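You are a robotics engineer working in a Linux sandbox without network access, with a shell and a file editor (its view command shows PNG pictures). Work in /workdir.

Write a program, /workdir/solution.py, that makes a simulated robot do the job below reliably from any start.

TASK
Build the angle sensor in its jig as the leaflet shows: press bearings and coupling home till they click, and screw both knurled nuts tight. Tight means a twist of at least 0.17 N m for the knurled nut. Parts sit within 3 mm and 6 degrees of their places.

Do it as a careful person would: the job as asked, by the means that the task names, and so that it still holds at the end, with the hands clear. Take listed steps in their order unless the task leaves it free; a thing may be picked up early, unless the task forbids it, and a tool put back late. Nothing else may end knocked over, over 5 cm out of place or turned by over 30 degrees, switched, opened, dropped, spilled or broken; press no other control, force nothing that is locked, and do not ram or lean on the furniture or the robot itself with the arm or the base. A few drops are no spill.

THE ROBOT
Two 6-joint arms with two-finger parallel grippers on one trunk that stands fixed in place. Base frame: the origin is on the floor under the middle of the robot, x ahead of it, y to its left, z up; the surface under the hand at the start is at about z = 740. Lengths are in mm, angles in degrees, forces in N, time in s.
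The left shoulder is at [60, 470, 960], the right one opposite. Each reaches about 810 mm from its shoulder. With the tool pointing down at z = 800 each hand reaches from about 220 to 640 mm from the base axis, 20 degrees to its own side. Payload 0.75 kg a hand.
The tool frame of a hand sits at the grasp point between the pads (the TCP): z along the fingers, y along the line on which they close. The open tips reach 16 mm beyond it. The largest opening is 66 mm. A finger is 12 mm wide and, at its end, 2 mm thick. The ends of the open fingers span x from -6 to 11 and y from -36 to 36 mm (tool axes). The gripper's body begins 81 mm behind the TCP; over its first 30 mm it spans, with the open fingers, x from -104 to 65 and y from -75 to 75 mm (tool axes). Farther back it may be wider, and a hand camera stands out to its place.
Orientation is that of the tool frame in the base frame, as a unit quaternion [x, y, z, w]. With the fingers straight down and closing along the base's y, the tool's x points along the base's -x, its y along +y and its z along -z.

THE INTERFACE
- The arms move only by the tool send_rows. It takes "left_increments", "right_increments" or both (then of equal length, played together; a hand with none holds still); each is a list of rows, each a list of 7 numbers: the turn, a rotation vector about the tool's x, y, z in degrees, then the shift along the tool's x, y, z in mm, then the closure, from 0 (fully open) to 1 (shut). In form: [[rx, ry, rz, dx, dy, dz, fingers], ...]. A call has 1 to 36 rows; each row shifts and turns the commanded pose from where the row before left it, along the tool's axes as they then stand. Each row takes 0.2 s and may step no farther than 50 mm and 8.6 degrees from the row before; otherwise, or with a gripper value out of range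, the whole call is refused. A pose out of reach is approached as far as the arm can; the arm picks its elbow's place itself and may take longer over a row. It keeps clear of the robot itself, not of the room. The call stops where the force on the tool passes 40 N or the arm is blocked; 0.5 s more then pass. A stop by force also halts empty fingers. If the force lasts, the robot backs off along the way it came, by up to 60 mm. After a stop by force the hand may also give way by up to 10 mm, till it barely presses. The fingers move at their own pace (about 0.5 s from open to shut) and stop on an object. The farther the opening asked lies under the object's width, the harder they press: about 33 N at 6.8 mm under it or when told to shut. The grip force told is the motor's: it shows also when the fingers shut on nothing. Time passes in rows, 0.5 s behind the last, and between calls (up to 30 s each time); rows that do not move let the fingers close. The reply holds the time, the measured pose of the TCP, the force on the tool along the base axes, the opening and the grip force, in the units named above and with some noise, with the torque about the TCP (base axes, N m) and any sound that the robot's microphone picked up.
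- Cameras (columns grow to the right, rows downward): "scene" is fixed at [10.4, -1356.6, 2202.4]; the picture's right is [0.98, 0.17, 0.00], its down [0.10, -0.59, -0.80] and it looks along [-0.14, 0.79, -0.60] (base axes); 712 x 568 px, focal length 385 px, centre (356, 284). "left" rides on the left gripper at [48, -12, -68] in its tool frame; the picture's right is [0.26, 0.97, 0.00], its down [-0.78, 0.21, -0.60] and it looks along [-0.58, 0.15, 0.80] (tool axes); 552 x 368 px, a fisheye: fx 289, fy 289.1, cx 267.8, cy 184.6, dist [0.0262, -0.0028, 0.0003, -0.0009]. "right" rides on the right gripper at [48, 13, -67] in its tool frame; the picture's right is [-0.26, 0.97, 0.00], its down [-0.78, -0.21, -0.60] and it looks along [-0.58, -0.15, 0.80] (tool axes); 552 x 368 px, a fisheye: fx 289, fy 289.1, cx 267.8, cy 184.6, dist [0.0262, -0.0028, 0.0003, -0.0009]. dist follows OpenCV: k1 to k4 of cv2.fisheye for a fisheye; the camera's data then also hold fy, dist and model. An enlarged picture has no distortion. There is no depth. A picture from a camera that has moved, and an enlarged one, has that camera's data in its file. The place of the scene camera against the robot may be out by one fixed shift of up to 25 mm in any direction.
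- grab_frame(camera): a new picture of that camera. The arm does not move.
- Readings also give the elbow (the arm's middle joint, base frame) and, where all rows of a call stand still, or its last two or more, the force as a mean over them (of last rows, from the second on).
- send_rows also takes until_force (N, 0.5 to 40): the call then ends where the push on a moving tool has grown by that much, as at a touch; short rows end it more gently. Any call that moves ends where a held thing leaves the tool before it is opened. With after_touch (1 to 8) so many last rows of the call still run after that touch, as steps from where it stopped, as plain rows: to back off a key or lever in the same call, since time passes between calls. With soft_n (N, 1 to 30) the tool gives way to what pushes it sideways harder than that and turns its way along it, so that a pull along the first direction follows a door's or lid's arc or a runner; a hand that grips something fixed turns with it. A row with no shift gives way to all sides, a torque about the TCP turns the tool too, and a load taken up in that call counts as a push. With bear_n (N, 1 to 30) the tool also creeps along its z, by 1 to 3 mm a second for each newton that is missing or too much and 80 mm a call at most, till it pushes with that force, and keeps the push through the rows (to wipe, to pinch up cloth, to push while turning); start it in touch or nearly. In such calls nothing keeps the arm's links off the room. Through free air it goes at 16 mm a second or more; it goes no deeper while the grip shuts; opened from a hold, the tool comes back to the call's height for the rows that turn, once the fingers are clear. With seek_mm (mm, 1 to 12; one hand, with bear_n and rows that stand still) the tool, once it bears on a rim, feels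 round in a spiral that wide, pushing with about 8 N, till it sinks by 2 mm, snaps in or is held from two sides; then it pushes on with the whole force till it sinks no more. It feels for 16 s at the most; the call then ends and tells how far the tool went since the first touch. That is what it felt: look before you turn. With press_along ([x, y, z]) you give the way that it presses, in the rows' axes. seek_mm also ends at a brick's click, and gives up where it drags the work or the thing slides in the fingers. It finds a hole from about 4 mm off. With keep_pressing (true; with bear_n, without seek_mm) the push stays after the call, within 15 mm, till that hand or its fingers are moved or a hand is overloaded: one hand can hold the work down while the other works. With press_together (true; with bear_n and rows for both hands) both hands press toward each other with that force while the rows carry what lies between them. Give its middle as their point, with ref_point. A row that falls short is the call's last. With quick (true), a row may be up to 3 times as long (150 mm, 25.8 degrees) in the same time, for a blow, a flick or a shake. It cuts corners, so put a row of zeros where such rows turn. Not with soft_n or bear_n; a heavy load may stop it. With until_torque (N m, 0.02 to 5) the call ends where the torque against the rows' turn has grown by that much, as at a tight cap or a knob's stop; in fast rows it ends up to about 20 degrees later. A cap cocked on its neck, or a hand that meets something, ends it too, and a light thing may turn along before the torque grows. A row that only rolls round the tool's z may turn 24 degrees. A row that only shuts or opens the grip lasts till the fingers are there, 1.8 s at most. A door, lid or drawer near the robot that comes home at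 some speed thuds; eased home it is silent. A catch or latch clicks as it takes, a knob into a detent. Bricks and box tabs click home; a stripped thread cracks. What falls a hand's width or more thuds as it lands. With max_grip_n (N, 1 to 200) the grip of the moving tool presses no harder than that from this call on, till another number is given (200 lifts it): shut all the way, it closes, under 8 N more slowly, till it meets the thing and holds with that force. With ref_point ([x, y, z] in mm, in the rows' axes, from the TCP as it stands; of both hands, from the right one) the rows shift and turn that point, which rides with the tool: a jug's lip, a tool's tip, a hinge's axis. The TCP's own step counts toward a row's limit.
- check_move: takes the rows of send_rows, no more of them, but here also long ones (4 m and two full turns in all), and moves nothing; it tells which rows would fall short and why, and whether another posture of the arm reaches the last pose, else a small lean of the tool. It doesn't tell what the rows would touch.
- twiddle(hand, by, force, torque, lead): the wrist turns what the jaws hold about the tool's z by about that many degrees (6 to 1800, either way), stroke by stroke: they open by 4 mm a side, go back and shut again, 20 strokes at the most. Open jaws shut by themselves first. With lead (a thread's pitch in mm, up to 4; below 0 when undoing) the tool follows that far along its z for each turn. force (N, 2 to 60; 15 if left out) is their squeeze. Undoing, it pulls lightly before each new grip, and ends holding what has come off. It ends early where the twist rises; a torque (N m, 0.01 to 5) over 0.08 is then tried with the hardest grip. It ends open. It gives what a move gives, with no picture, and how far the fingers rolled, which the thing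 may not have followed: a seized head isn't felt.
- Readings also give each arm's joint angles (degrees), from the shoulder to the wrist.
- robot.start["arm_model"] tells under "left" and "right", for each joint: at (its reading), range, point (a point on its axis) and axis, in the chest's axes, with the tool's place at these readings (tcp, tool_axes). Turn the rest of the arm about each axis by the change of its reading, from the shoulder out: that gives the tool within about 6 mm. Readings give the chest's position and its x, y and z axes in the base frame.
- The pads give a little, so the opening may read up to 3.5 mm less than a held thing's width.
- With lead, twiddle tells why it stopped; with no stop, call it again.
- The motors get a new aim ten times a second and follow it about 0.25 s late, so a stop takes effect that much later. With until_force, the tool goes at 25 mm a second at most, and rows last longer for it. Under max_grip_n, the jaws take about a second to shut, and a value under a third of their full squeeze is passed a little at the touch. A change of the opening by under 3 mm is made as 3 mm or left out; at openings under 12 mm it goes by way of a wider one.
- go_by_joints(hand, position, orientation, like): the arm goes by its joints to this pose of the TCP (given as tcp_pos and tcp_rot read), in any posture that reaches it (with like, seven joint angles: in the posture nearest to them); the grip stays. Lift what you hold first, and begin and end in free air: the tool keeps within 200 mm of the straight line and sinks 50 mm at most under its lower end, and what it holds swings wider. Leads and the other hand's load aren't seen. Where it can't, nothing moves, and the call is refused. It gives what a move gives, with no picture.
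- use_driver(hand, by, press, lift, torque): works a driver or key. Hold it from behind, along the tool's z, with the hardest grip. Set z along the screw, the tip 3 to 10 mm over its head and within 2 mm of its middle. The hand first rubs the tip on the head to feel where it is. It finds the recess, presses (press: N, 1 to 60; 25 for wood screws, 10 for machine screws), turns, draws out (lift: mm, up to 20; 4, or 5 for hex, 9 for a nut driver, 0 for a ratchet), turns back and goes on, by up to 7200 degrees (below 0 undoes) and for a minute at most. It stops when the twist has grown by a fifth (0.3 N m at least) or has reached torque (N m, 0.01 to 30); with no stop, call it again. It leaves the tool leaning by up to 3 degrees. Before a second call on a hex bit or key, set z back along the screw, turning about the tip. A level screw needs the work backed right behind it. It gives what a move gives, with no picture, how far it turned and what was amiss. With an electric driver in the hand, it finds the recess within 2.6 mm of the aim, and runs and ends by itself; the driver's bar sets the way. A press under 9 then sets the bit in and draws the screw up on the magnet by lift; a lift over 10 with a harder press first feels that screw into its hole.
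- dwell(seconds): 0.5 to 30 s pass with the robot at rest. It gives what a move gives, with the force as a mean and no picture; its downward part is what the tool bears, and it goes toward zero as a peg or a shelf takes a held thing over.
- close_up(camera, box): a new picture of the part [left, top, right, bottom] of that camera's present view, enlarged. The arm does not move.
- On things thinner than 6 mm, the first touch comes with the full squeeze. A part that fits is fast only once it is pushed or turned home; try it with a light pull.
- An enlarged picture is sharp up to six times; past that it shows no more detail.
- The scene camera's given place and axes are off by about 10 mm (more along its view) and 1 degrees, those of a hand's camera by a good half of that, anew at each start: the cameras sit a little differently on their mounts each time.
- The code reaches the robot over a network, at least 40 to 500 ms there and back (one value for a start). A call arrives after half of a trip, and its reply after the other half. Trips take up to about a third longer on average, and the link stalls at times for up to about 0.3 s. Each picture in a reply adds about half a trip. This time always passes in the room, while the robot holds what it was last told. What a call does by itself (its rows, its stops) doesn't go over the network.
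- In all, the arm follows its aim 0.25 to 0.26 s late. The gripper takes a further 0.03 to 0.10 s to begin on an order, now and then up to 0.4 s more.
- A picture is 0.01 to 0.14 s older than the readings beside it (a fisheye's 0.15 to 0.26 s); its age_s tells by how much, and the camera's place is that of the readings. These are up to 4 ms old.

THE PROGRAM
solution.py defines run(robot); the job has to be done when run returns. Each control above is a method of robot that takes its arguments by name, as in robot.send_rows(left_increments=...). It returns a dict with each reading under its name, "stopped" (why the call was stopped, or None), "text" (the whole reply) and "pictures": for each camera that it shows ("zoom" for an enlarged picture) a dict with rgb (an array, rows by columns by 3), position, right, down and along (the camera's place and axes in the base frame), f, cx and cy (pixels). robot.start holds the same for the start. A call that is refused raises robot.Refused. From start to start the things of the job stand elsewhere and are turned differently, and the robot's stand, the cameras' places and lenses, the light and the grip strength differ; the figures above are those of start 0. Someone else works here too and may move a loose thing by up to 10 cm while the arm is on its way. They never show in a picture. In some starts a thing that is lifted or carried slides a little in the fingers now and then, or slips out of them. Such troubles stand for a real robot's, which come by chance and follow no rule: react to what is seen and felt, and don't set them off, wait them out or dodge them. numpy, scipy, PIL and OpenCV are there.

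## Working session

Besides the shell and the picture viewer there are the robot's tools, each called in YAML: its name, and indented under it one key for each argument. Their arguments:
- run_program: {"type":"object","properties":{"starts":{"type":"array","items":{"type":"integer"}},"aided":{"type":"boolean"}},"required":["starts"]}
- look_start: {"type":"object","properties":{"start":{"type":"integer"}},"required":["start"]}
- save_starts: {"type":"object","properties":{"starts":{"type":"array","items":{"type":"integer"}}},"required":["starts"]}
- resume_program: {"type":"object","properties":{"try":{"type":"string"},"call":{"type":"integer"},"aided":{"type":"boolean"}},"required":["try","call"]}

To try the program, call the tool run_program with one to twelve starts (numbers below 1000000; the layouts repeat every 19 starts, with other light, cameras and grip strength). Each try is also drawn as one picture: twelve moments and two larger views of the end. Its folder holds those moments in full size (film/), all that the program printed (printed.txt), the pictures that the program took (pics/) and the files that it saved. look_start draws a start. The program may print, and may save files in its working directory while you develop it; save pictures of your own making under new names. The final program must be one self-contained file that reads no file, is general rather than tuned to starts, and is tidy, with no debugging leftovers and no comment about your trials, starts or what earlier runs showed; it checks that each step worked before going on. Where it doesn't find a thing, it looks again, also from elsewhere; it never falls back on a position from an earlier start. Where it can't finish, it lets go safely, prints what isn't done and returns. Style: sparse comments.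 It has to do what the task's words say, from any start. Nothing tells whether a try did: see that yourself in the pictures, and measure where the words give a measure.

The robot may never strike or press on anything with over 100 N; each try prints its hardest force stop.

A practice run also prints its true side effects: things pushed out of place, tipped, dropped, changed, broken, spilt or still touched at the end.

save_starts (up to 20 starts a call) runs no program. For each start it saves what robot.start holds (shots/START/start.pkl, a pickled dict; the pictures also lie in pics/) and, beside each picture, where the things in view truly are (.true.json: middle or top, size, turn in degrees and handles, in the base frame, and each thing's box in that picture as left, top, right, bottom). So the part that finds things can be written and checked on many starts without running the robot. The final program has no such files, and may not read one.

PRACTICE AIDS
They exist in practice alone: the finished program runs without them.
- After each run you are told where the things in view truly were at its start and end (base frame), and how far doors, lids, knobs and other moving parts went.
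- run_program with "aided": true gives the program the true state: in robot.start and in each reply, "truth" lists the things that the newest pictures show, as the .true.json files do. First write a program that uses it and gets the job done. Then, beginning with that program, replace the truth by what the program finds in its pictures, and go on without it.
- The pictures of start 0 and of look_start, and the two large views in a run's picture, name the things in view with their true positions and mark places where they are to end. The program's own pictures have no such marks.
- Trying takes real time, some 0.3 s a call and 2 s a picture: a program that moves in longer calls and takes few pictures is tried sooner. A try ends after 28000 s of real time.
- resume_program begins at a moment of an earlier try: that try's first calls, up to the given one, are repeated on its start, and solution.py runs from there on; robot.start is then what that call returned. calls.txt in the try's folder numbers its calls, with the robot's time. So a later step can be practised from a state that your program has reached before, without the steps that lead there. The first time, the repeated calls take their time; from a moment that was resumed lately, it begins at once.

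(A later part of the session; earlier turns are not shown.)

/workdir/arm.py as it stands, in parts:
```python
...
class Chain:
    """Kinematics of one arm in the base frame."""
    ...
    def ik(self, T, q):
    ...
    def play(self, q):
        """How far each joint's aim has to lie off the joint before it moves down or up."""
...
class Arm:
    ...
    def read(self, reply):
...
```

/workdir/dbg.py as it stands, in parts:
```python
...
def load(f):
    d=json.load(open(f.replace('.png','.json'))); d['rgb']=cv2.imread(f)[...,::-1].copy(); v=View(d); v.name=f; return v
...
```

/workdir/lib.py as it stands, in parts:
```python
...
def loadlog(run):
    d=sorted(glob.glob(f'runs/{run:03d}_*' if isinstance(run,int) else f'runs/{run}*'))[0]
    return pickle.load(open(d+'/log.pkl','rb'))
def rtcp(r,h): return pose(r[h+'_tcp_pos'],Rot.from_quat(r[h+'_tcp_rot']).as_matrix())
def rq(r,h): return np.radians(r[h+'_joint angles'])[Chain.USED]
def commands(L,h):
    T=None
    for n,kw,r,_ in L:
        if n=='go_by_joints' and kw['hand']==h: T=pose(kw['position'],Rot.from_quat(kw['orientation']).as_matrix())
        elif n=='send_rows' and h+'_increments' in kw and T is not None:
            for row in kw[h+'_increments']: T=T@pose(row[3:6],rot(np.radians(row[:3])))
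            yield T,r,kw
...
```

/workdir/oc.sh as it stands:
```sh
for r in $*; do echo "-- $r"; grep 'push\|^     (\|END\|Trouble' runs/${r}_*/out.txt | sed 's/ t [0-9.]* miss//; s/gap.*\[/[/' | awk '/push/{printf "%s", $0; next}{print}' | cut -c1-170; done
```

```bash
cd /workdir; sh oc.sh 042; for s in 6 8 9 11 12 13 14 15 16 17; do echo "start $s"; grep -B2 -A3 'short 0.*' runs/038_start$s/out.txt | grep 'short\|leg' | sed 's/  */ /g' | cut -c1-130; done | head -130
```

```text
-- 042
  push 6 [ 0.18 -0.06  0.49  0.14 -0.51 -0.25] F [-3.7  -3.55  3.63] []     ([0.0, 0.0, 67.0], 1) ([-1.0, 0.0, 24.0], 0)
  push 12 [ 0.73  0.35  0.49  0.18 -0.22 -0.32] F [-4.28 -4.8  11.62] []     ([0.0, 1.0, 67.0], 2) ([0.0, 0.0, 24.0], 1)
  push 18 [ 0.72  0.36  0.49  0.22 -0.2  -0.42] F [ 0.85  0.24 15.97] []     ([0.0, 1.0, 67.0], 2) ([0.0, 0.0, 24.0], 1)
  push 23 [ 0.53 -0.29  0.5  -0.03 -0.19 -0.15] F [-1.58 -2.43 19.26] []     ([0.0, 0.0, 66.0], 2) ([-1.0, 0.0, 24.0], 0)
  push 27 [ 0.4  -0.29  0.5   0.02  0.05 -0.19] F [ 1.53  0.81 21.1 ] []     ([-1.0, 0.0, 64.0], 2) ([-1.0, 0.0, 24.0], 0)
  push 31 [ 0.78 -0.79  0.5   0.17 -0.23 -0.35] F [ 4.02  3.58 26.77] ['heard: snap']     ([0.0, 0.0, 62.0], 2) ([-1.0, 0.0, 24.0], 0)
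END ([0.0, 0.0, 62.0], 1)
start 6
 short 0.47526236881559225 [-0.03 -0.13 0.03] 34.3 [-0.44 -1.73 0.52 -0.19 -0.07 -0.28] [-116.0] False 0.1
 short 0.47526236881559225 [-0.02 -0.1 0.06] 34.3 [-0.35 -1.33 -0.18 -0.42 -0.09 -0.45] [-121.0] False 0.1
 short 0.47526236881559225 [ 0.11 -0.04 0.02] 34.3 [-0.69 0.51 -1.76 0.06 0.21 0.4 ] [177.0] False 0.1
 short 0.47526236881559225 [ 0.09 -0.08 0.02] 34.4 [-0.93 -0.03 -1.44 -0.14 0.24 0.47] [171.0] False 0.1
start 8
 short 0.47526236881559225 [-0.04 -0.06 0.02] 34.3 [ 0.01 0.63 -1.03 0.41 0.07 -0.15] [-113.0] False 0.1
 short 0.47526236881559225 [-0.01 -0.04 0.03] 34.4 [ 0.52 0.36 -0.75 0.11 -0.23 0.15] [-119.0] False 0.1
 short 0.47526236881559225 [-0.01 0.02 0.01] 34.3 [ 0.6 0.71 0.65 0.33 -0.17 -0.04] [-155.0] False 0.0
 short 0.47526236881559225 [ 0.11 -0.04 0.03] 34.4 [ 0.9 1.08 -0. 0.16 -0.33 -0. ] [-161.0] False 0.1
start 9
 short 0.47526236881559225 [-0.01 -0.1 0.01] 34.6 [-0.01 -1.12 -0.59 -0.27 -0.33 0.02] [-102.0] False 0.0
 short 0.47526236881559225 [-0.03 -0.09 0.02] 35.0 [ 0.19 -0.74 -0.37 -0.23 -0.07 -0.1 ] [-103.0] False 0.1
 short 0.47526236881559225 [ 0.07 -0.02 0. ] 34.6 [-0.14 1.01 -1.06 0.34 -0.18 0.17] [-31.0] False 0.1
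 short 0.47526236881559225 [-0.05 0.05 -0.06] 34.6 [ 0.86 0.38 -0.33 0.2 0.02 -0.1 ] [-35.0] False 0.1
start 11
 short 0.47526236881559225 [-0.04 -0.1 0.03] 34.3 [ 0.51 -0.64 0.08 -0.18 -0.43 -0.08] [-137.0] False 0.2
 short 0.47526236881559225 [-0.05 -0.12 -0.02] 34.5 [-0.35 -1.36 0.66 -0.15 -0.07 -0.36] [-145.0] False 0.1
 short 0.47526236881559225 [0.04 0. 0.03] 34.5 [ 0.88 -0.52 -0.7 -0.01 -0.1 -0.13] [-151.0] False 0.1
 short 0.47526236881559225 [ 0.07 -0.07 0. ] 34.7 [-0.08 0.35 -0.21 0.27 -0.25 0.1 ] [-153.0] False 0.1
start 12
 short 0.47526236881559225 [-0.08 -0.07 0.02] 34.4 [ 0. 0.91 -3.25 0.15 0.14 0.11] [-117.0] False 0.1
 short 0.47526236881559225 [-0.03 -0.12 0. ] 34.4 [-0.7 0.34 -1.76 0.39 0.13 -0.03] [-122.0] False 0.0
 short 0.47526236881559225 [ 0.11 -0.07 0.03] 34.4 [ 0.94 0.08 1.42 0.27 -0.1 -0.28] [-64.0] False 0.0
 short 0.47526236881559225 [ 0.08 -0.04 0.04] 34.4 [ 1.2 -0.72 -0.99 -0.04 -0.22 -0.02] [-69.0] False 0.0
start 13
 short 0.47526236881559225 [ 0. -0.07 0.01] 34.5 [ 0.21 -0.36 -2.43 0.16 0.18 -0.1 ] [10.0] False 0.0
 short 0.47526236881559225 [-0.03 -0.11 0.02] 34.6 [-0.09 0.95 -1.95 0.43 -0.1 0.15] [8.0] False 0.0
 short 0.47526236881559225 [ 0.1 -0.09 0.02] 34.4 [ 0.74 0.2 -1.31 -0.09 0.1 -0.18] [-2.0] False 0.1
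 short 0.47526236881559225 [ 0.05 -0.05 0.01] 34.4 [-0.02 -0.39 -2.04 -0.14 -0.08 0.19] [-7.0] False 0.0
start 14
 short 0.47526236881559225 [ 0.01 -0.09 0.02] 34.4 [ 0.88 0.72 0.17 -0.07 -0.44 0.02] [-134.0] False 0.0
 short 0.47526236881559225 [ 0. -0.09 0. ] 34.7 [-1.27 1.11 -1.38 0.26 -0.05 -0. ] [-135.0] False 0.0
 short 0.47526236881559225 [ 0.08 -0.11 -0.04] 34.2 [-0.76 0.36 -1.66 0.2 0.31 0.04] [-153.0] False 0.0
 short 0.47526236881559225 [ 0.1 -0.08 0. ] 34.4 [-0. 0.6 -1.06 0.32 -0.07 -0.06] [-158.0] False 0.1
start 15
 short 0.47526236881559225 [-0.01 -0.05 -0.01] 34.4 [ 1.8 -1.72 2.17 -0.33 -0.15 -0.05] [-104.0] False 0.1
 short 0.47526236881559225 [-0.05 -0.08 0.04] 34.9 [ 0.36 -0.37 0.29 -0.23 -0.28 0.11] [-107.0] False 0.2
 short 0.47526236881559225 [ 0.11 -0.03 0.01] 34.4 [-0.03 -0.38 -1.34 0.08 0.21 -0.14] [0.0] False 0.0
 short 0.47526236881559225 [-0.06 0.04 -0.01] 34.6 [-0.04 0.14 -3.97 -0.04 0.32 -0.14] [-3.0] False 0.1
start 16
 short 0.47526236881559225 [ 0.01 -0.09 0.03] 34.4 [-0.26 -1.01 -1.76 -0.15 -0.27 -0.46] [-174.0] False 0.0
 short 0.47526236881559225 [-0.03 -0.11 0.01] 34.4 [-1.44 -0.82 -1.03 -0.18 0.22 -0.36] [180.0] False 0.0
 short 0.47526236881559225 [ 0.07 -0.05 0.04] 34.4 [-0.63 -0.36 -0.36 -0. -0.07 0.06] [-63.0] False 0.1
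 short 0.47526236881559225 [ 0.07 -0.03 0.05] 34.4 [ 1.65 -0.35 0.12 0.4 -0.22 -0.07] [-68.0] False 0.0
start 17
 short 0.47526236881559225 [-0.06 -0.09 0.07] 34.5 [ 1.54 1.14 -1.15 -0.25 -0.09 0.01] [-112.0] False 0.2
 short 0.47526236881559225 [-0.05 -0.1 0.04] 34.5 [ 1.45 0.67 -1.64 0.04 -0.01 0.02] [-117.0] False 0.0
 short 0.47526236881559225 [ 0.07 -0.08 0.02] 34.2 [-0.36 -1.43 -0.95 0.35 0.28 -0.09] [-107.0] False 0.0
 short 0.47526236881559225 [ 0.08 -0.02 -0.01] 34.8 [-0.63 0.46 0.09 0.34 -0. 0.14] [-117.0] False 0.0
```

```bash
cd /workdir; python3 - <<'E'
import re
for s in (6,8,9,11,12,13,14,15,16,17):
    t=open('runs/038_start%d/out.txt'%s).read()
    for blk in re.split(r'\narc ',t)[1:]:
        blk=blk.split('CHECKPOINT')[0]
        def rows(key):
            out=[]
            for l in blk.split('\n'):
                if l.startswith('  '+key):
                    b=re.findall(r'\[([^\]]*)\]',l); out.append((l.split()[1:5],float(b[0].split()[2]),b[2], b[1].split()))
            return out
        legs=rows('leg'); sh=rows('short')
        print(s,blk.split('\n')[0][:30],len(legs),'| legs',' '.join('%s:%.2f(%s)'%(l[0][0],l[1],l[2][:-2]) for l in legs[-5:]),'| short',' '.join('%.2f(%s)'%(l[1],l[2][:-2]) for l in sh), 'crack' in blk, 'max free %.2f'%max(l[1] for l in legs[:-2]))
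E
```

```text
6 40 [-100  -95  -90  -85  -80   22 | legs 17:0.13(-21) 17:0.08(-44) 17:0.03(-69) 17:0.08(-93) 17:0.32(-116) | short 0.03(-116) 0.21(-121) 0.20(-121) 0.06(-121) False max free 0.19
6 35 [-20 -15 -10  -5   0   5  1 30 | legs 17:0.04(-89) 17:0.05(-113) 17:0.01(-138) 17:0.06(-161) 17:0.33(177) | short 0.02(177) 0.35(172) 0.28(171) 0.02(171) False max free 0.15
8 35 [-105 -100  -95  -90  -85   26 | legs 17:0.11(-19) 17:0.06(-43) 17:0.02(-67) 17:0.06(-91) 17:0.29(-113) | short 0.02(-113) 0.28(-119) 0.31(-119) 0.03(-119) False max free 0.15
8 40 [-20 -15 -10  -5   0   5  1 26 | legs 17:0.11(-60) 17:0.09(-84) 17:0.06(-109) 17:0.07(-132) 17:0.28(-155) | short 0.01(-155) 0.20(-161) 0.25(-161) 0.03(-161) False max free 0.16
9 35 [-100  -95  -90  -85  -80   27 | legs 17:0.07(-15) 17:0.10(-39) 17:0.07(-63) 17:0.18(-86) 18:0.45(-102) | short 0.01(-102) 0.21(-103) 0.17(-103) 0.02(-103) False max free 0.14
9 35 [-20 -15 -10  -5   0   5  1 26 | legs 17:0.02(61) 17:0.02(37) 17:0.02(13) 17:0.09(-11) 17:0.39(-31) | short 0.00(-31) 0.29(-35) 0.31(-35) -0.06(-35) False max free 0.12
11 35 [-105 -100  -95  -90  -85   27 | legs 17:0.03(-44) 17:0.06(-68) 17:0.07(-92) 17:0.12(-116) 18:0.32(-137) | short 0.03(-137) 0.24(-144) 0.30(-145) -0.02(-145) False max free 0.16
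11 35 [-20 -15 -10  -5   0   5  1 26 | legs 17:0.07(-59) 17:0.06(-84) 17:0.06(-108) 17:0.14(-132) 17:0.46(-151) | short 0.03(-151) 0.28(-152) 0.25(-153) 0.00(-153) False max free 0.14
12 35 [-105 -100  -95  -90  -85   26 | legs 17:0.11(-23) 17:0.06(-47) 17:0.05(-71) 17:0.08(-95) 17:0.27(-116) | short 0.02(-117) 0.31(-122) 0.29(-122) 0.00(-122) False max free 0.13
12 35 [-20 -15 -10  -5   0   5  1 26 | legs 17:0.11(30) 17:0.08(5) 17:0.07(-19) 17:0.11(-43) 17:0.32(-64) | short 0.03(-64) 0.33(-68) 0.36(-68) 0.04(-69) False max free 0.13
13 35 [-100  -95  -90  -85  -80   26 | legs 17:0.11(101) 17:0.07(77) 17:0.03(52) 17:0.15(29) 17:0.39(10) | short 0.01(10) 0.26(9) 0.27(8) 0.02(8) False max free 0.11
13 35 [-20 -15 -10  -5   0   5  1 26 | legs 17:0.12(93) 17:0.07(69) 17:0.03(44) 17:0.07(20) 17:0.36(-1) | short 0.02(-2) 0.28(-7) 0.28(-7) 0.01(-7) False max free 0.14
14 35 [-100  -95  -90  -85  -80   27 | legs 17:0.06(-44) 17:0.02(-68) 17:0.08(-92) 17:0.15(-115) 18:0.41(-134) | short 0.02(-134) 0.13(-135) 0.22(-135) 0.00(-135) False max free 0.12
14 35 [-20 -15 -10  -5   0   5  1 26 | legs 17:0.09(-59) 17:0.06(-84) 17:0.06(-108) 17:0.10(-132) 17:0.41(-153) | short -0.04(-153) 0.30(-157) 0.29(-158) 0.00(-158) False max free 0.13
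15 35 [-100  -95  -90  -85  -80   27 | legs 17:0.09(-15) 17:0.06(-39) 17:0.09(-63) 17:0.15(-86) 18:0.43(-104) | short -0.01(-104) 0.21(-107) 0.19(-107) 0.04(-107) False max free 0.12
15 35 [-20 -15 -10  -5   0   5  1 30 | legs 17:0.05(90) 17:0.06(66) 17:0.03(42) 17:0.12(18) 17:0.44(0) | short 0.01(0) 0.27(-1) 0.28(-3) -0.01(-3) False max free 0.13
16 35 [-100  -95  -90  -85  -80   30 | legs 17:0.09(-80) 17:0.03(-105) 17:0.05(-129) 17:0.07(-153) 17:0.34(-174) | short 0.03(-174) 0.30(180) 0.27(180) 0.01(180) False max free 0.14
16 40 [-20 -15 -10  -5   0   5  1 26 | legs 17:0.14(31) 17:0.07(7) 17:0.03(-17) 17:0.07(-41) 17:0.38(-62) | short 0.04(-63) 0.26(-67) 0.32(-68) 0.05(-68) False max free 0.14
17 35 [-100  -95  -90  -85  -80   26 | legs 17:0.06(-20) 17:0.05(-44) 17:0.05(-68) 17:0.13(-92) 17:0.37(-112) | short 0.07(-112) 0.24(-116) 0.27(-116) 0.04(-117) False max free 0.14
17 40 [-20 -15 -10  -5   0   5  1 29 | legs 17:0.05(-11) 17:0.06(-35) 18:0.06(-59) 18:0.07(-83) 18:0.21(-107) | short 0.02(-107) 0.16(-113) 0.00(-117) -0.01(-117) False max free 0.15
```

```bash
cd /workdir; grep 'short\|leg\|nut z' runs/038_start17/out.txt | tail -22 | cut -c1-150;  for s in 6 8 9 11 12 13 14 15 16 17; do grep 'short 1' runs/038_start$s/out.txt | sed 's/\[[^]]*\]//' | awk '{printf "%s ", $3}'; done; echo; grep -c 'Once more' runs/038_start*/out.txt; grep -h 'Once more' runs/038_start*/out.txt | sort | uniq -c | sort -rn
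```

```text
  leg 16 52 z 50.58 [-0.05  0.19  0.1 ] 23.2 [-0.95 -0.97 -3.01  0.25  0.02 -0.22] [157.0]
  leg 16 28 z 50.58 [ 0.27 -0.02  0.06] 23.2 [-0.82 -0.85 -2.49  0.29  0.5  -0.18] [133.0]
  leg 16 4 z 50.58 [ 0.3  -0.03  0.06] 23.2 [-1.12  0.02 -2.46  0.43  0.48 -0.46] [109.0]
  leg 16 -20 z 50.58 [ 0.31 -0.18  0.08] 23.2 [-0.76  0.5  -2.58  0.29  0.5  -0.33] [85.0]
  nut z 50.25029222292441 50.28838845100404
  leg 17 76 z 50.29 [-0.06  0.04  0.1 ] 23.2 [-0.13 -0.39 -0.98 -0.19 -0.04  0.36] [61.0]
  leg 17 52 z 50.29 [-0.08  0.22  0.07] 23.2 [-0.47 -0.42 -0.97  0.32  0.15  0.06] [37.0]
  leg 17 28 z 50.29 [0.22 0.11 0.04] 23.2 [-0.76 -0.27 -0.47  0.36  0.17 -0.44] [13.0]
  leg 17 4 z 50.29 [ 0.3  -0.01  0.05] 23.2 [-0.84 -0.01 -0.73  0.4   0.33 -0.38] [-11.0]
  leg 17 -20 z 50.29 [ 0.19 -0.19  0.06] 23.2 [-0.8   0.12 -0.76  0.34  0.39 -0.2 ] [-35.0]
  nut z 50.0 49.97256876537301
  leg 18 76 z 49.97 [-0.04  0.14  0.06] 23.2 [ 0.21  0.18  0.01  0.31 -0.27  0.04] [-59.0]
  leg 18 52 z 49.97 [-0.03  0.14  0.07] 23.2 [ 0.27  0.19  0.08  0.28 -0.13  0.04] [-83.0]
  leg 18 28 z 49.97 [ 0.2  -0.05  0.21] 23.2 [-0.24  0.05 -0.03 -0.05  0.05  0.16] [-107.0]
  nut z 49.97256876537301 49.95010004569792
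  short 0.47526236881559225 [ 0.07 -0.08  0.02] 34.2 [-0.36 -1.43 -0.95  0.35  0.28 -0.09] [-107.0] False 0.0
  nut z 49.95010004569792 49.93542748649202
  short 1.0 [ 0.09 -0.02  0.16] 23.8 [-0.68 -0.75 -0.93 -0.01  0.18  0.06] [-113.0] False 33.2
  nut z 49.93542748649202 49.91828037554626
  short 1.0 [-0.04 -0.16  0.  ] 23.8 [-0.34 -0.66  0.54 -0.09 -0.33  0.02] [-117.0] False 33.7
  nut z 49.91828037554626 49.867476359916964
  short 0.47526236881559225 [ 0.08 -0.02 -0.01] 34.8 [-0.63  0.46  0.09  0.34 -0.    0.14] [-117.0] False 0.0
23.2 23.2 23.4 23.4 23.4 23.4 23.4 23.4 23.6 23.9 23.6 23.6 23.7 23.7 23.7 23.7 23.4 23.4 23.6 23.4 23.7 23.7 23.4 23.4 23.8 23.8 23.5 23.5 23.9 23.9 23.7 23.7 23.4 23.4 23.5 23.5 23.5 23.5 23.8 23.8 
runs/038_start10/out.txt:10
runs/038_start11/out.txt:2
runs/038_start12/out.txt:9
runs/038_start13/out.txt:1
runs/038_start14/out.txt:8
runs/038_start15/out.txt:3
runs/038_start16/out.txt:8
runs/038_start17/out.txt:9
runs/038_start6/out.txt:9
runs/038_start7/out.txt:1
runs/038_start8/out.txt:6
runs/038_start9/out.txt:10
     29 Once more, since the plate does not look as it should
      8 Once more, since the coupling would not go home
      5 Once more, since the coil is not where it was
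      4 Once more, since the nut has to be taken anew
      4 Once more, since the coupling has to be taken anew
      4 Once more, since the coupling has slid in the fingers
      4 Once more, since the coupling does not sit right
      2 Once more, since the pillar is not on its seat
      2 Once more, since the fingers missed the rotor
      2 Once more, since the bearing has to be taken anew
      2 Once more, since stopped in row 5 (right hand): the held thing left the tool; the commanded pose is now the measured one
      1 Once more, since the pillar has to be taken anew
      1 Once more, since the coupling would not go in
      1 Once more, since the bearing is not where it was
      1 Once more, since stopped in row 8 (left hand): the held thing left the tool; the commanded pose is now the measured one
      1 Once more, since stopped in row 7 (right hand): the held thing left the tool; the commanded pose is now the measured one
      1 Once more, since stopped in row 6 (right hand): the arm was blocked; the commanded pose is now the measured one
      1 Once more, since stopped in row 5 (left hand): the held thing left the tool; the commanded pose is now the measured one
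      1 Once more, since stopped in row 3 (right hand): the held thing left the tool; the commanded pose is now the measured one
      1 Once more, since stopped in row 23 (left hand): the held thing left the tool; the commanded pose is now the measured one
      1 Once more, since stopped in row 16 (right hand): the held thing left the tool; the commanded pose is now the measured one
```

```bash
cd /workdir; python3 - <<'E'
import pickle,collections
for s in range(6,18):
    L=pickle.load(open('runs/038_start%d/log.pkl'%s,'rb'))
    print(s,[(i,l[7:40]) for i,x in enumerate(L) for l in x[2].get('text','').split('\n') if 'heard' in l])
E
for s in 9 12 8 10 15; do echo "=== $s"; grep -n 'Once more\|^found\|TROUBLE\|MOUNT' runs/038_start$s/out.txt | grep -A2 -B1 'Once more' | grep -v 'plate does not\|^--' | cut -c1-210 | head -22; done
```

```text
6 [(65, 'snap'), (422, 'snap')]
7 []
8 [(66, 'snap'), (467, 'snap'), (792, 'snap')]
9 [(62, 'snap'), (498, 'snap'), (812, 'snap'), (838, 'pop'), (920, 'snap')]
10 [(60, 'snap'), (73, 'thud'), (469, 'snap')]
11 [(69, 'snap'), (478, 'snap'), (756, 'snap')]
12 [(116, 'snap'), (515, 'snap'), (882, 'snap')]
13 [(72, 'snap'), (416, 'snap'), (676, 'snap')]
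14 [(62, 'snap'), (424, 'snap'), (689, 'snap'), (715, 'pop')]
15 [(67, 'snap'), (505, 'snap'), (824, 'snap')]
16 [(63, 'snap'), (421, 'snap'), (697, 'snap'), (747, 'pop, thud')]
17 [(61, 'snap'), (440, 'snap')]
=== 9
46:== MOUNT coil red 92.5 63
51:Once more, since the coil is not where it was
52:TROUBLE [('coil', 'missing')] 104.5 [451.4  274.1  822.62] 40.7 [('red coil', [468.0, 226.0, 759.0], 0, -114.0), ('yellow coil', [522.0, 325.0, 759.0], 0, -100.0), ('blue coil', [461.0, 336.0, 759.0], 0, -10
87:found coil 0.6420989536448379 (array([471.36, 225.31, 745.76]), array([-0.01,  0.01,  1.  ]))
278:== MOUNT rotor None 355.4 229
286:Once more, since the fingers missed the rotor
287:TROUBLE [('rotor', 'missing')] 386.9 [ 569.57 -227.73  808.4 ] 23.9 [('sensor rotor', [610.0, -222.0, 784.0], 0, -81.0)]
324:found rotor 0.5547314457542594 (array([ 605.21, -221.19,  750.87]), array([-0.01,  0.  ,  1.  ]))
332:Once more, since the fingers missed the rotor
333:TROUBLE [('rotor', 'missing')] 427.3 [ 561.91 -216.5   792.56] 23.9 [('sensor rotor', [610.0, -222.0, 784.0], 0, -81.0)]
370:found rotor 0.5190759968804514 (array([ 605.66, -221.23,  750.2 ]), array([-0.01,  0.  ,  1.  ]))
384:Once more, since stopped in row 3 (right hand): the held thing left the tool; the commanded pose is now the measured one
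385:TROUBLE [('rotor', 'missing')] 492.9 [437.58 -84.43 856.29] 0.0 [('sensor rotor', [435.0, -42.0, 772.0], 30, -47.0), ('rotor parts holder', [617.0, -292.0, 748.0], 0, -80.0)]
422:found rotor 0.4183168762671289 (array([755.48, -84.46, 743.1 ]), array([0.56, 0.07, 0.82]))
849:== MOUNT coupling None 1301.6 730
873:Once more, since the coupling would not go home
874:TROUBLE [('coupling', 'held')] 1351.7 [529.07  -1.44 858.78] 22.4 [('shaft coupling', [538.0, -2.0, 845.0], 15, -136.0)]
882:Once more, since the coupling has to be taken anew
883:TROUBLE [('coupling', 'loose')] 1369.6 [ 446.04 -255.96  797.05] 38.4 [('shaft coupling', [451.0, -260.0, 753.0], 0, 143.0)]
920:Once more, since the coupling does not sit right
921:TROUBLE [('coupling', 'loose')] 1432.9 [533.24   0.23 873.44] 28.9 [('shaft coupling', [539.0, -1.0, 835.0], 6, 72.0)]
938:Once more, since the coupling has slid in the fingers
=== 12
17:== MOUNT bearing None 40.4 27
38:Once more, since the bearing has to be taken anew
39:TROUBLE [('bearing', 'loose')] 88.4 [358.48 248.83 792.66] 44.6 [('bearing bridge', [692.0, -286.0, 752.0], 0, -96.0), ('ball bearing', [370.0, 255.0, 744.0], 0, -74.0), ('ball bearing', [580.0, 208.0, 750.0
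52:Once more, since the bearing has to be taken anew
53:TROUBLE [('bearing', 'loose')] 120.5 [357.01 248.5  790.6 ] 44.8 [('bearing bridge', [692.0, -286.0, 752.0], 0, -96.0), ('ball bearing', [369.0, 255.0, 744.0], 0, -74.0), ('ball bearing', [580.0, 208.0, 750.
81:== MOUNT coil red 171.3 117
147:== MOUNT coil blue 266.4 180
152:Once more, since the coil is not where it was
153:TROUBLE [('coil', 'missing')] 278.5 [441.24 308.49 824.22] 40.3 [('yellow coil', [509.0, 312.0, 759.0], 0, -86.0), ('blue coil', [475.0, 252.0, 759.0], 0, -87.0), ('red coil', [518.0, 176.0, 759.0], 0, -86.
187:found coil 0.6742462457188673 (array([467.98, 247.92, 745.87]), array([-0.01,  0.01,  1.  ]))
312:== MOUNT rotor None 445.9 297
322:Once more, since stopped in row 7 (right hand): the held thing left the tool; the commanded pose is now the measured one
323:TROUBLE [('rotor', 'missing')] 473.8 [ 618.43 -191.57  964.84] 0.0 [('sensor rotor', [629.0, -209.0, 784.0], 0, -95.0)]
360:found rotor 0.4790266082401811 (array([ 637.16, -215.05,  746.12]), array([-0.,  0.,  1.]))
746:== MOUNT coupling None 1257.3 748
772:Once more, since the coupling would not go home
773:TROUBLE [('coupling', 'held')] 1302.1 [542.14  -8.21 852.44] 22.3 [('shaft coupling', [538.0, -1.0, 838.0], 6, -135.0)]
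783:TROUBLE [('coupling', 'held')] 1309.1 [539.86  -8.49 855.34] 22.3 [('shaft coupling', [535.0, -2.0, 840.0], 5, -135.0)]
793:TROUBLE [('coupling', 'held')] 1317.3 [542.77  -9.46 858.78] 22.3 [('shaft coupling', [537.0, -3.0, 844.0], 1, -120.0)]
803:TROUBLE [('coupling', 'held')] 1324.5 [543.73 -10.66 859.96] 22.1 [('shaft coupling', [537.0, -4.0, 845.0], 1, -120.0)]
850:Once more, since the coupling would not go in
851:TROUBLE [('coupling', 'held')] 1399.0 [544.7   -4.53 857.54] 22.1 [('shaft coupling', [540.0, 1.0, 843.0], 0, -120.0)]
=== 8
301:== MOUNT pillar None 455.8 304
317:Once more, since the pillar has to be taken anew
318:TROUBLE [('pillar', 'loose')] 496.0 [ 437.76 -260.69  815.46] 30.5 [('white pillar', [592.0, -346.0, 767.0], 0, -92.0), ('white pillar', [430.0, -266.0, 761.0], 0, 164.0)]
355:== MOUNT pillar None 545.0 355
653:== MOUNT coupling None 1233.6 694
700:Once more, since the coupling would not go home
701:TROUBLE [('coupling', 'held')] 1314.0 [545.52  -4.29 848.85] 22.3 [('shaft coupling', [537.0, -2.0, 838.0], 7, -120.0)]
711:TROUBLE [('coupling', 'held')] 1322.0 [541.26  -3.5  853.57] 22.4 [('shaft coupling', [534.0, -2.0, 843.0], 6, -135.0)]
741:Once more, since the coupling does not sit right
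742:TROUBLE [('coupling', 'loose')] 1366.0 [549.69  -1.05 868.51] 29.7 [('shaft coupling', [540.0, 0.0, 835.0], 5, -120.0)]
759:Once more, since the coupling has slid in the fingers
760:TROUBLE [('coupling', 'held')] 1389.0 [547.76  -4.69 849.  ] 22.3 [('shaft coupling', [536.0, -1.0, 838.0], 5, -145.0)]
763:Once more, since stopped in row 16 (right hand): the held thing left the tool; the commanded pose is now the measured one
764:TROUBLE [('coupling', 'missing')] 1398.8 [ 493.14 -156.14  951.25] 0.0 [('shaft coupling', [500.0, -169.0, 837.0], 5, 138.0)]
793:found coupling 0.39875135649962284 (array([578.67, -69.38, 772.07]), array([ 1.  , -0.  , -0.01]))
=== 10
45:== MOUNT coil red 88.1 61
58:Once more, since stopped in row 8 (left hand): the held thing left the tool; the commanded pose is now the measured one
59:TROUBLE [('coil', 'missing')] 115.9 [435.07 267.47 943.78] 0.0 [('red coil', [415.0, 286.0, 759.0], 90, -7.0), ('yellow coil', [488.0, 317.0, 759.0], 0, -101.0), ('blue coil', [427.0, 328.0, 759.0], 0, -101.
95:found coil 0.23471528373232772 (array([467.23, 207.53, 746.09]), array([ 0.01, -0.03,  1.  ]))
420:== MOUNT pillar None 477.3 320
457:Once more, since the pillar is not on its seat
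458:TROUBLE [('pillar', 'missing')] 525.3 [546.24  53.91 870.21] 22.0 [('white pillar', [493.0, -333.0, 767.0], 0, -99.0), ('white pillar', [541.0, 64.0, 781.0], 0, -22.0)]
479:found pillar 0.5458497022349679 (array([549.73,  57.05, 760.11]), array([ 0.02, -0.01,  1.  ]))
596:== MOUNT nut None 686.4 470
605:Once more, since stopped in row 5 (right hand): the held thing left the tool; the commanded pose is now the measured one
606:TROUBLE [('nut', 'missing')] 716.0 [ 411.71 -392.1   852.4 ] 0.0 []
635:found nut 0.5577930976919181 (array([ 509.87, -244.06,  746.13]), array([-0.  , -0.01,  1.  ]))
652:TROUBLE [('nut', 'held')] 754.3 [549.05  52.93 865.51] 24.8 [('knurled nut', [357.0, -379.0, 747.0], 180, 20.0), ('knurled nut', [386.0, -381.0, 747.0], 0, -27.0)]
657:Once more, since the nut has to be taken anew
658:TROUBLE [('nut', 'loose')] 770.2 [ 463.37 -259.31  802.92] 40.0 [('knurled nut', [355.0, -379.0, 747.0], 180, 18.0), ('knurled nut', [372.0, -401.0, 747.0], 3, -109.0)]
676:TROUBLE [('nut', 'held')] 795.5 [546.59  52.7  865.17] 24.8 [('knurled nut', [355.0, -378.0, 747.0], 180, 18.0), ('knurled nut', [370.0, -398.0, 747.0], 0, -107.0)]
681:Once more, since the nut has to be taken anew
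682:TROUBLE [('nut', 'loose')] 811.2 [ 466.54 -261.73  802.47] 40.0 [('knurled nut', [355.0, -378.0, 747.0], 180, 18.0), ('knurled nut', [371.0, -406.0, 750.0], 30, -121.0)]
695:Once more, since the nut has to be taken anew
696:TROUBLE [('nut', 'loose')] 835.5 [ 465.26 -265.81  801.34] 40.0 [('knurled nut', [355.0, -380.0, 747.0], 180, 18.0), ('knurled nut', [362.0, -410.0, 747.0], 0, -118.0)]
714:TROUBLE [('nut', 'held')] 861.1 [548.79  51.28 865.28] 24.8 [('knurled nut', [355.0, -380.0, 747.0], 180, 18.0), ('knurled nut', [359.0, -411.0, 747.0], 0, -119.0)]
719:Once more, since the nut has to be taken anew
=== 15
114:== MOUNT coil blue 239.7 133
119:Once more, since the coil is not where it was
120:TROUBLE [('coil', 'missing')] 253.0 [503.47 347.62 823.75] 40.3 [('red coil', [559.0, -32.0, 773.0], 0, -48.0), ('yellow coil', [567.0, 338.0, 759.0], 0, -93.0), ('blue coil', [518.0, 283.0, 759.0], 0, -92.
157:found coil 0 False
380:== MOUNT pillar None 600.4 330
416:Once more, since the pillar is not on its seat
417:TROUBLE [('pillar', 'missing')] 655.5 [535.56  63.97 869.79] 21.8 [('white pillar', [541.0, 64.0, 781.0], 0, -11.0)]
438:found pillar 0.6174285866077905 (array([538.34,  66.87, 760.07]), array([ 0.01, -0.01,  1.  ]))
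769:== MOUNT coupling None 1530.6 759
795:Once more, since the coupling would not go home
796:TROUBLE [('coupling', 'held')] 1595.7 [536.75  -0.37 860.27] 22.5 [('shaft coupling', [541.0, 2.0, 849.0], 12, 10.0)]
```

```bash
cd /workdir; sed -n '278,287p;324,333p;370,385p' runs/038_start9/out.txt | cut -c1-170; echo; sed -n '17,66p' runs/038_start12/out.txt | cut -c1-170; echo; sed -n '301,318p' runs/038_start8/out.txt | cut -c1-170
```

```text
== MOUNT rotor None 355.4 229
plan rotor 12.27 [ 604.37 -218.92  749.9 ] [ 0.62 -0.17 -0.77]
  sight kit tray share 0.65 odd 0.8 [ 0.38 -1.07 -0.28 -0.03 -0.01  0.08] [0.18 0.26 0.29 0.13 0.13 0.13]
  see share 0.45 [-0.01 -0.07 -0.    0.    0.   -0.  ] [0.35 0.43 0.2  0.1  0.1  2.  ]
  sight kit tray share 0.62 odd 0.5 [ 0.04 -0.06 -0.1   0.09  0.01 -0.02] [0.15 0.19 0.17 0.1  0.11 0.12]
  see share 0.65 [-0.04 -0.03 -0.06  0.02 -0.03  0.02] [0.21 0.14 0.16 0.09 0.09 2.  ]
  down t 382.4 miss [-10.1   -2.63  -6.95  -5.92   8.06  13.  ] F [-1.3 -0.3 -0.6] gap 24.3 0.1  []
  shut t 384.0 miss [-23.79  -6.67 -12.62 -12.24  16.23  26.45] F [-2.6  -1.5  -1.22] gap 0.0 24.3  []
Once more, since the fingers missed the rotor
TROUBLE [('rotor', 'missing')] 386.9 [ 569.57 -227.73  808.4 ] 23.9 [('sensor rotor', [610.0, -222.0, 784.0], 0, -81.0)]
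found rotor 0.5547314457542594 (array([ 605.21, -221.19,  750.87]), array([-0.01,  0.  ,  1.  ]))
plan rotor 12.28 [ 605.21 -221.19  750.87] [ 0.63 -0.17 -0.76]
  sight kit tray share 0.67 odd 0.7 [ 0.21  0.23 -0.31  0.06 -0.09  0.04] [0.15 0.18 0.17 0.09 0.09 0.1 ]
  see share 0.60 [-0.03  0.16 -0.38  0.05  0.07  0.  ] [0.61 0.37 0.66 0.32 0.42 5.  ]
  sight kit tray share 0.63 odd 0.9 [-0.17 -0.15 -0.08  0.01 -0.04 -0.07] [0.14 0.15 0.13 0.08 0.09 0.1 ]
  see share 0.61 [ 0.48 -0.08 -0.41  0.03 -0.2   0.01] [0.32 0.21 0.27 0.3  0.49 5.  ]
  down t 423.1 miss [-13.69   2.18  -8.67  -7.7    6.01  12.85] F [-3.6 -3.2  1.6] gap 23.9 0.1  []
  shut t 424.6 miss [-26.33   3.25 -16.77 -15.36  12.07  25.96] F [ 2.34  1.68 -1.17] gap 0.0 25.6  []
Once more, since the fingers missed the rotor
TROUBLE [('rotor', 'missing')] 427.3 [ 561.91 -216.5   792.56] 23.9 [('sensor rotor', [610.0, -222.0, 784.0], 0, -81.0)]
found rotor 0.5190759968804514 (array([ 605.66, -221.23,  750.2 ]), array([-0.01,  0.  ,  1.  ]))
plan rotor 12.27 [ 605.66 -221.23  750.2 ] [ 0.63 -0.17 -0.76]
  sight kit tray share 0.64 odd 0.2 [ 0.16  0.04 -0.07 -0.   -0.04 -0.02] [0.15 0.18 0.17 0.09 0.09 0.1 ]
  see share 0.58 [-0.09 -0.05 -0.17  0.1   0.29  0.  ] [0.59 0.36 0.58 0.32 0.41 5.  ]
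  sight kit tray share 0.62 odd 1.3 [-0.29 -0.24  0.02 -0.04  0.04 -0.05] [0.14 0.15 0.13 0.08 0.09 0.1 ]
  see share 0.63 [-0.22  0.06  0.13 -0.11 -0.09  0.01] [0.3  0.21 0.22 0.3  0.45 5.  ]
  down t 462.4 miss [-1.57  5.12  1.37 -7.52  3.22 11.43] F [ 0.1 -0.1 -1.9] gap 23.9 0.3  []
  shut t 464.0 miss [ -5.44   9.82   1.22 -15.33   6.25  23.05] F [1.17 1.93 3.94] gap 8.7 32.8  []
  load share 0.18 [-8.85  2.35 10.57 -1.14  7.36 -1.84] [0.78 0.48 0.67 1.03 1.23 2.96]
  seat merit 8.75
  load share 0.17 [-16.89  -0.4    2.5   -1.    25.85  -7.14] [0.65 0.36 0.21 0.82 1.48 2.96]
  sight plate share 0.61 odd 4.3 [ 0.96 -1.18  0.17 -0.17 -0.05  0.09] [0.13 0.12 0.12 0.12 0.11 0.09]
  load share 0.44 [ 3.27 -6.66  2.69 -8.74 -1.75 -0.51] [0.4  0.36 0.38 0.52 0.59 2.96]
  sight plate share 0.60 odd 1.7 [ 0.26 -0.17  0.06 -0.02 -0.03 -0.02] [0.11 0.09 0.1  0.1  0.1  0.08]
Once more, since stopped in row 3 (right hand): the held thing left the tool; the commanded pose is now the measured one
TROUBLE [('rotor', 'missing')] 492.9 [437.58 -84.43 856.29] 0.0 [('sensor rotor', [435.0, -42.0, 772.0], 30, -47.0), ('rotor parts holder', [617.0, -292.0, 748.0], 0, -80

== MOUNT bearing None 40.4 27
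plan bearing 4.33 [572.18 206.04 746.56] [ 0.2  -0.46 -0.87]
plan bearing 4.35 [567.1  285.88 746.68] [ 0.39  0.31 -0.87]
  sight coil tray share 0.77 odd 0.4 [-0.52  0.15  0.38  0.   -0.01 -0.07] [0.2  0.27 0.3  0.12 0.15 0.16]
  see share 0.69 [ 0.05 -0.06 -0.03 -0.01  0.   -0.  ] [0.16 0.15 0.19 0.1  0.1  2.  ]
  sight coil tray share 0.74 odd 0.8 [ 0.03  0.18  0.12 -0.05 -0.02  0.05] [0.11 0.15 0.14 0.09 0.1  0.09]
  see share 0.71 [ 0.03  0.03 -0.03 -0.    0.    0.  ] [0.19 0.18 0.17 0.1  0.1  2.  ]
  down t 55.1 miss [-1.14 -0.36 -0.41 -0.06  0.2  -0.04] F [-3.4  1.8  1.8] gap 43.9 0.1  []
  shut t 56.4 miss [-0.4  -0.06  0.2  -0.07  0.04  0.2 ] F [ 0.05 -0.01 -0.08] gap 28.6 32.9  []
  load share 0.69 [ 0.81  0.55  0.42  0.15 -0.3  -0.  ] [0.49 0.48 0.39 0.58 0.58 2.  ]
  seat merit 0.68
  load share 0.74 [-0.02 -0.03  0.01  0.1  -0.15 -0.  ] [0.41 0.43 0.35 0.57 0.56 2.  ]
  sight plate share 0.70 odd 2.0 [-0.25  0.11  0.65  0.02 -0.01  0.04] [0.08 0.04 0.08 0.07 0.11 0.07]
  seat merit 0.81
  load share 0.75 [-0.12 -0.01  0.06  0.04  0.1   0.  ] [0.41 0.42 0.35 0.57 0.56 2.  ]
  sight plate share 0.67 odd 2.4 [ 0.07 -0.14  0.05 -0.04 -0.01  0.04] [0.07 0.04 0.07 0.05 0.09 0.05]
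  seat merit 0.88
  load share 0.73 [ 0.11  0.08 -0.07  0.02 -0.11  0.  ] [0.42 0.42 0.35 0.57 0.58 2.  ]
  sight plate share 0.68 odd 14.5 [ 0.08  0.4  -0.03  0.01 -0.    0.03] [0.07 0.04 0.06 0.05 0.08 0.05]
  load share 0.76 [-0.18 -0.14  0.06 -0.21  0.08 -0.  ] [0.41 0.41 0.35 0.56 0.56 2.  ]
  sight coil tray share 0.59 odd 0.5 [-0.05 -0.69  0.06  0.01 -0.06 -0.09] [0.31 0.21 0.19 0.11 0.12 0.14]
Once more, since the bearing has to be taken anew
TROUBLE [('bearing', 'loose')] 88.4 [358.48 248.83 792.66] 44.6 [('bearing bridge', [692.0, -286.0, 752.0], 0, -96.0), ('ball bearing', [370.0, 255.0, 744.0], 0, -74.0), 
CHECKPOINT t54 call 54
plan bearing 4.50 [359.86 249.99 740.34] [ 0.35  0.36 -0.86]
  sight coil tray share 0.65 odd 0.2 [ 0.04  0.01 -0.12 -0.02  0.03  0.04] [0.19 0.12 0.12 0.08 0.07 0.1 ]
  see share 0.74 [ 0.49  0.04 -0.75  0.26 -0.27  0.  ] [0.56 0.45 0.7  0.98 0.96 5.  ]
  sight coil tray share 0.60 odd 0.7 [ 0.08  0.18  0.09  0.06 -0.03 -0.01] [0.21 0.16 0.17 0.08 0.11 0.11]
  see share 0.71 [-0.14 -0.03  0.43  0.12  0.17  0.  ] [0.53 0.46 0.46 0.68 0.66 5.  ]
  down t 104.8 miss [-1.05  1.23 -0.67  0.04  0.03 -0.21] F [ 0.7 -0.9  2.4] gap 44.6 0.1  []
  shut t 106.2 miss [-2.31  2.96 -1.02  0.5   0.31  0.08] F [-1.38  1.79  0.18] gap 28.8 33.3  []
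  load share 0.74 [ 0.17  0.03  1.06 -0.37 -0.18 -0.  ] [0.42 0.36 0.3  0.53 0.53 2.  ]
  seat merit -0.74
  load share 0.76 [-0.05 -0.    0.02  0.12  0.11  0.  ] [0.42 0.36 0.3  0.53 0.51 2.  ]
  sight coil tray share 0.60 odd 0.7 [-0.01 -0.19 -0.06 -0.01  0.03 -0.06] [0.2  0.17 0.14 0.08 0.08 0.11]
Once more, since the bearing has to be taken anew
TROUBLE [('bearing', 'loose')] 120.5 [357.01 248.5  790.6 ] 44.8 [('bearing bridge', [692.0, -286.0, 752.0], 0, -96.0), ('ball bearing', [369.0, 255.0, 744.0], 0, -74.0),
CHECKPOINT t78 call 78
plan bearing 4.50 [358.15 249.17 740.28] [ 0.35  0.35 -0.87]
  sight coil tray share 0.64 odd 1.1 [ 0.12  0.24  0.19 -0.05 -0.03  0.08] [0.18 0.12 0.12 0.08 0.07 0.09]
  see share 0.74 [ 0.72  0.43 -0.63  0.31 -0.56 -0.  ] [0.55 0.46 0.68 0.97 0.94 5.  ]
  sight coil tray share 0.60 odd 0.7 [-0.06 -0.19 -0.12  0.04 -0.   -0.06] [0.21 0.17 0.17 0.08 0.1  0.1 ]
  see share 0.72 [-0.13 -0.09  0.36  0.21  0.36  0.  ] [0.54 0.44 0.47 0.68 0.66 5.  ]
  down t 130.1 miss [-0.06 -0.72  0.96 -0.08  0.03  0.28] F [-2.3  2.5  2.3] gap 44.8 0.1  []
  shut t 131.5 miss [ 0.38 -1.1   1.08 -0.07 -0.22  0.13] F [ 0.1  -0.78 -0.18] gap 28.8 32.9  []
  load share 0.73 [-0.53 -0.34  0.59 -0.64 -0.3   0.  ] [0.42 0.37 0.33 0.57 0.56 2.  ]
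  seat merit 1.95
  load share 0.74 [-0.1  -0.08  0.05  0.03  0.04 -0.  ] [0.41 0.35 0.32 0.56 0.56 2.  ]
  sight plate share 0.68 odd 1.1 [-0.23  0.22  0.31  0.04 -0.01  0.05] [0.08 0.04 0.08 0.07 0.1  0.07]
  load share 0.70 [ 0.    0.03 -0.02  0.01  0.05  0.  ] [0.44 0.38 0.34 0.58 0.59 2.  ]

== MOUNT pillar None 455.8 304
plan pillar 5.11 [ 600.36 -397.33  745.8 ] [ 0.43  0.56 -0.71]
plan pillar 5.09 [ 602.31 -342.36  745.76] [ 0.6  -0.38 -0.71]
  sight kit tray share 0.64 odd 2.4 [ 0.39 -0.79  0.25  0.07  0.01 -0.09] [0.13 0.17 0.12 0.08 0.08 0.08]
  see share 0.58 [-0.1  -0.01 -0.01  0.   -0.    0.  ] [0.23 0.25 0.19 0.1  0.1  2.  ]
  sight kit tray share 0.67 odd 4.6 [ 0.36 -0.06  0.55 -0.02  0.04 -0.04] [0.1  0.12 0.08 0.07 0.06 0.07]
  see share 0.65 [ 0.46  0.44 -0.04  0.02 -0.    0.01] [0.33 0.36 0.17 0.1  0.1  2.  ]
  down t 470.0 miss [ 1.21  0.31  0.38  0.1  -0.17  0.  ] F [-4.3 -0.5  2.1] gap 30.7 0.0  []
  shut t 471.4 miss [ 1.3   0.21  0.28  0.08 -0.13 -0.05] F [-1.    0.18  0.07] gap 14.6 31.3  []
  load share 0.60 [-0.5  -0.19  0.14  0.99  0.15 -0.  ] [0.35 0.36 0.17 0.54 0.54 2.  ]
  seat merit 1.79
  load share 0.59 [-0.31 -0.37  0.11 -0.13 -0.24 -0.  ] [0.38 0.39 0.22 0.6  0.59 2.  ]
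  sight plate share 0.53 odd 0.6 [ 0.25 -0.07  0.24 -0.07 -0.02 -0.05] [0.28 0.17 0.26 0.13 0.12 0.17]
  seat merit -20.12
  load share 0.64 [-0.02  0.12 -0.07  0.05  0.14 -0.  ] [0.34 0.34 0.18 0.52 0.54 2.  ]
  sight kit tray share 0.61 odd 3.2 [-0.39  0.03 -0.47  0.07 -0.05 -0.18] [0.33 0.15 0.17 0.11 0.07 0.11]
Once more, since the pillar has to be taken anew
TROUBLE [('pillar', 'loose')] 496.0 [ 437.76 -260.69  815.46] 30.5 [('white pillar', [592.0, -346.0, 767.0], 0, -92.0), ('white pillar', [430.0, -266.0, 761.0], 0, 164.0)
```

```bash
cd /workdir; python3 - <<'E'
from lib import *
L=loadlog('038_start9'); ch=Chain(L[0][2],'right'); print(np.degrees(ch.range).T)
idx={id(x[2]):i for i,x in enumerate(L)}
for T,r,kw in commands(L,'right'):
    i=idx[id(r)]
    if 228<=i<=246:
        q=ch.ik(rtcp(r,'right'),rq(r,'right')); a=ch.ik(T,q); lo,hi=ch.play(q)
        print(i,len(kw['right_increments']),r['clock'],r['right_joint angles'],'aim-q-mid',np.degrees(a-q-(lo+hi)/2),r['right_contact_force'],[l[:150] for l in r['text'].split('\n') if 'short' in l or 'limit' in l or 'reach' in l])
print(L[238][2]['text'])
E
```

```text
[[-175. -104.    2. -175. -105. -175.]
 [ 175.   70.  178.  175.  126.  175.]]
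231 21 365.2 [31.6, 40.3, 0.0, 70.1, -31.9, 43.6, 50.9] aim-q-mid [  4.35   0.67   7.82 -15.34  -1.31  29.19] [-0.8, -0.6, 1.0] []
234 6 368.4 [31.6, 43.8, 0.0, 73.5, -34.2, 39.1, 54.0] aim-q-mid [  4.52   0.01   5.8  -16.42  -0.12  30.48] [4.8, 3.4, -1.1] []
237 6 371.4 [31.7, 43.7, 0.0, 75.1, -36.3, 37.5, 56.6] aim-q-mid [  4.68   1.19   4.74 -16.04   0.94  30.07] [3.5, 2.1, -1.0] []
238 6 373.2 [31.9, 43.7, 0.0, 75.4, -36.4, 37.8, 56.4] aim-q-mid [  4.75   1.49   4.66 -16.18   0.95  30.53] [3.4, 2.8, -0.5] []
239 6 375.0 [32.2, 43.8, 0.0, 76.5, -37.8, 37.6, 57.7] aim-q-mid [  4.72   1.74   3.82 -15.21   1.38  29.58] [4.5, 1.7, 0.9] []
240 6 376.8 [32.4, 43.8, 0.0, 77.2, -38.5, 37.7, 58.2] aim-q-mid [  4.82   2.04   3.4  -14.8    1.65  29.52] [4.0, 2.1, -0.5] []
241 6 378.6 [32.5, 43.8, 0.0, 77.8, -39.0, 37.7, 58.7] aim-q-mid [  4.92   2.33   3.09 -14.38   1.85  29.01] [4.2, 2.6, 0.0] []
242 6 380.4 [32.9, 43.8, 0.0, 78.5, -39.7, 37.9, 59.3] aim-q-mid [  4.95   2.61   2.7  -14.2    2.07  28.93] [2.7, 1.7, 0.0] []
243 7 382.4 [33.2, 43.7, 0.0, 78.4, -40.0, 37.9, 59.7] aim-q-mid [  4.88   2.89   2.08 -14.08   2.22  28.62] [-1.3, -0.3, -0.6] []
244 5 384.0 [32.1, 43.7, 0.0, 77.2, -29.5, 41.2, 34.9] aim-q-mid [  4.51   1.38   3.51 -13.18  -1.44  28.14] [-2.7, -1.8, -1.0] []
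245 6 385.8 [31.3, 43.6, 0.0, 74.8, -22.5, 47.9, 13.3] aim-q-mid [ 4.29  1.33  4.9  -9.79 -5.02 24.9 ] [-2.2, -0.5, 0.1] []
clock: 373.2
left_tcp_pos: [393.4, 291.8, 959.1]
left_tcp_rot: [0.13, 0.983, -0.013, 0.127]
left_contact_force: [2.2, -0.6, 0.1]
left_torque: [0.01, -0.03, -0.05]
left_grip_width: 31.2
left_gripper_force: 0.1
left_joint angles: [30.4, -1.8, 0.0, 113.2, -5.2, 54.6, 17.8]
left_elbow: [102.9, 444.9, 1262.0]
right_tcp_pos: [609.9, -213.6, 826.6]
right_tcp_rot: [-0.001, 0.953, -0.038, 0.302]
right_contact_force: [3.4, 2.8, -0.5]
right_torque: [-0.01, 0.03, -0.05]
right_grip_width: 24.3
right_gripper_force: 0.1
right_joint angles: [31.9, 43.7, 0.0, 75.4, -36.4, 37.8, 56.4]
right_elbow: [273.0, -338.0, 1136.0]
right joints allow a turn about the tool's z of: [110.0, -230.0]
chest position: [-0.1, 0.0, 960.0]
chest axes: [[1.0, 0.0, 0.0], [0.0, 1.0, 0.0], [0.0, 0.0, 1.0]]
```

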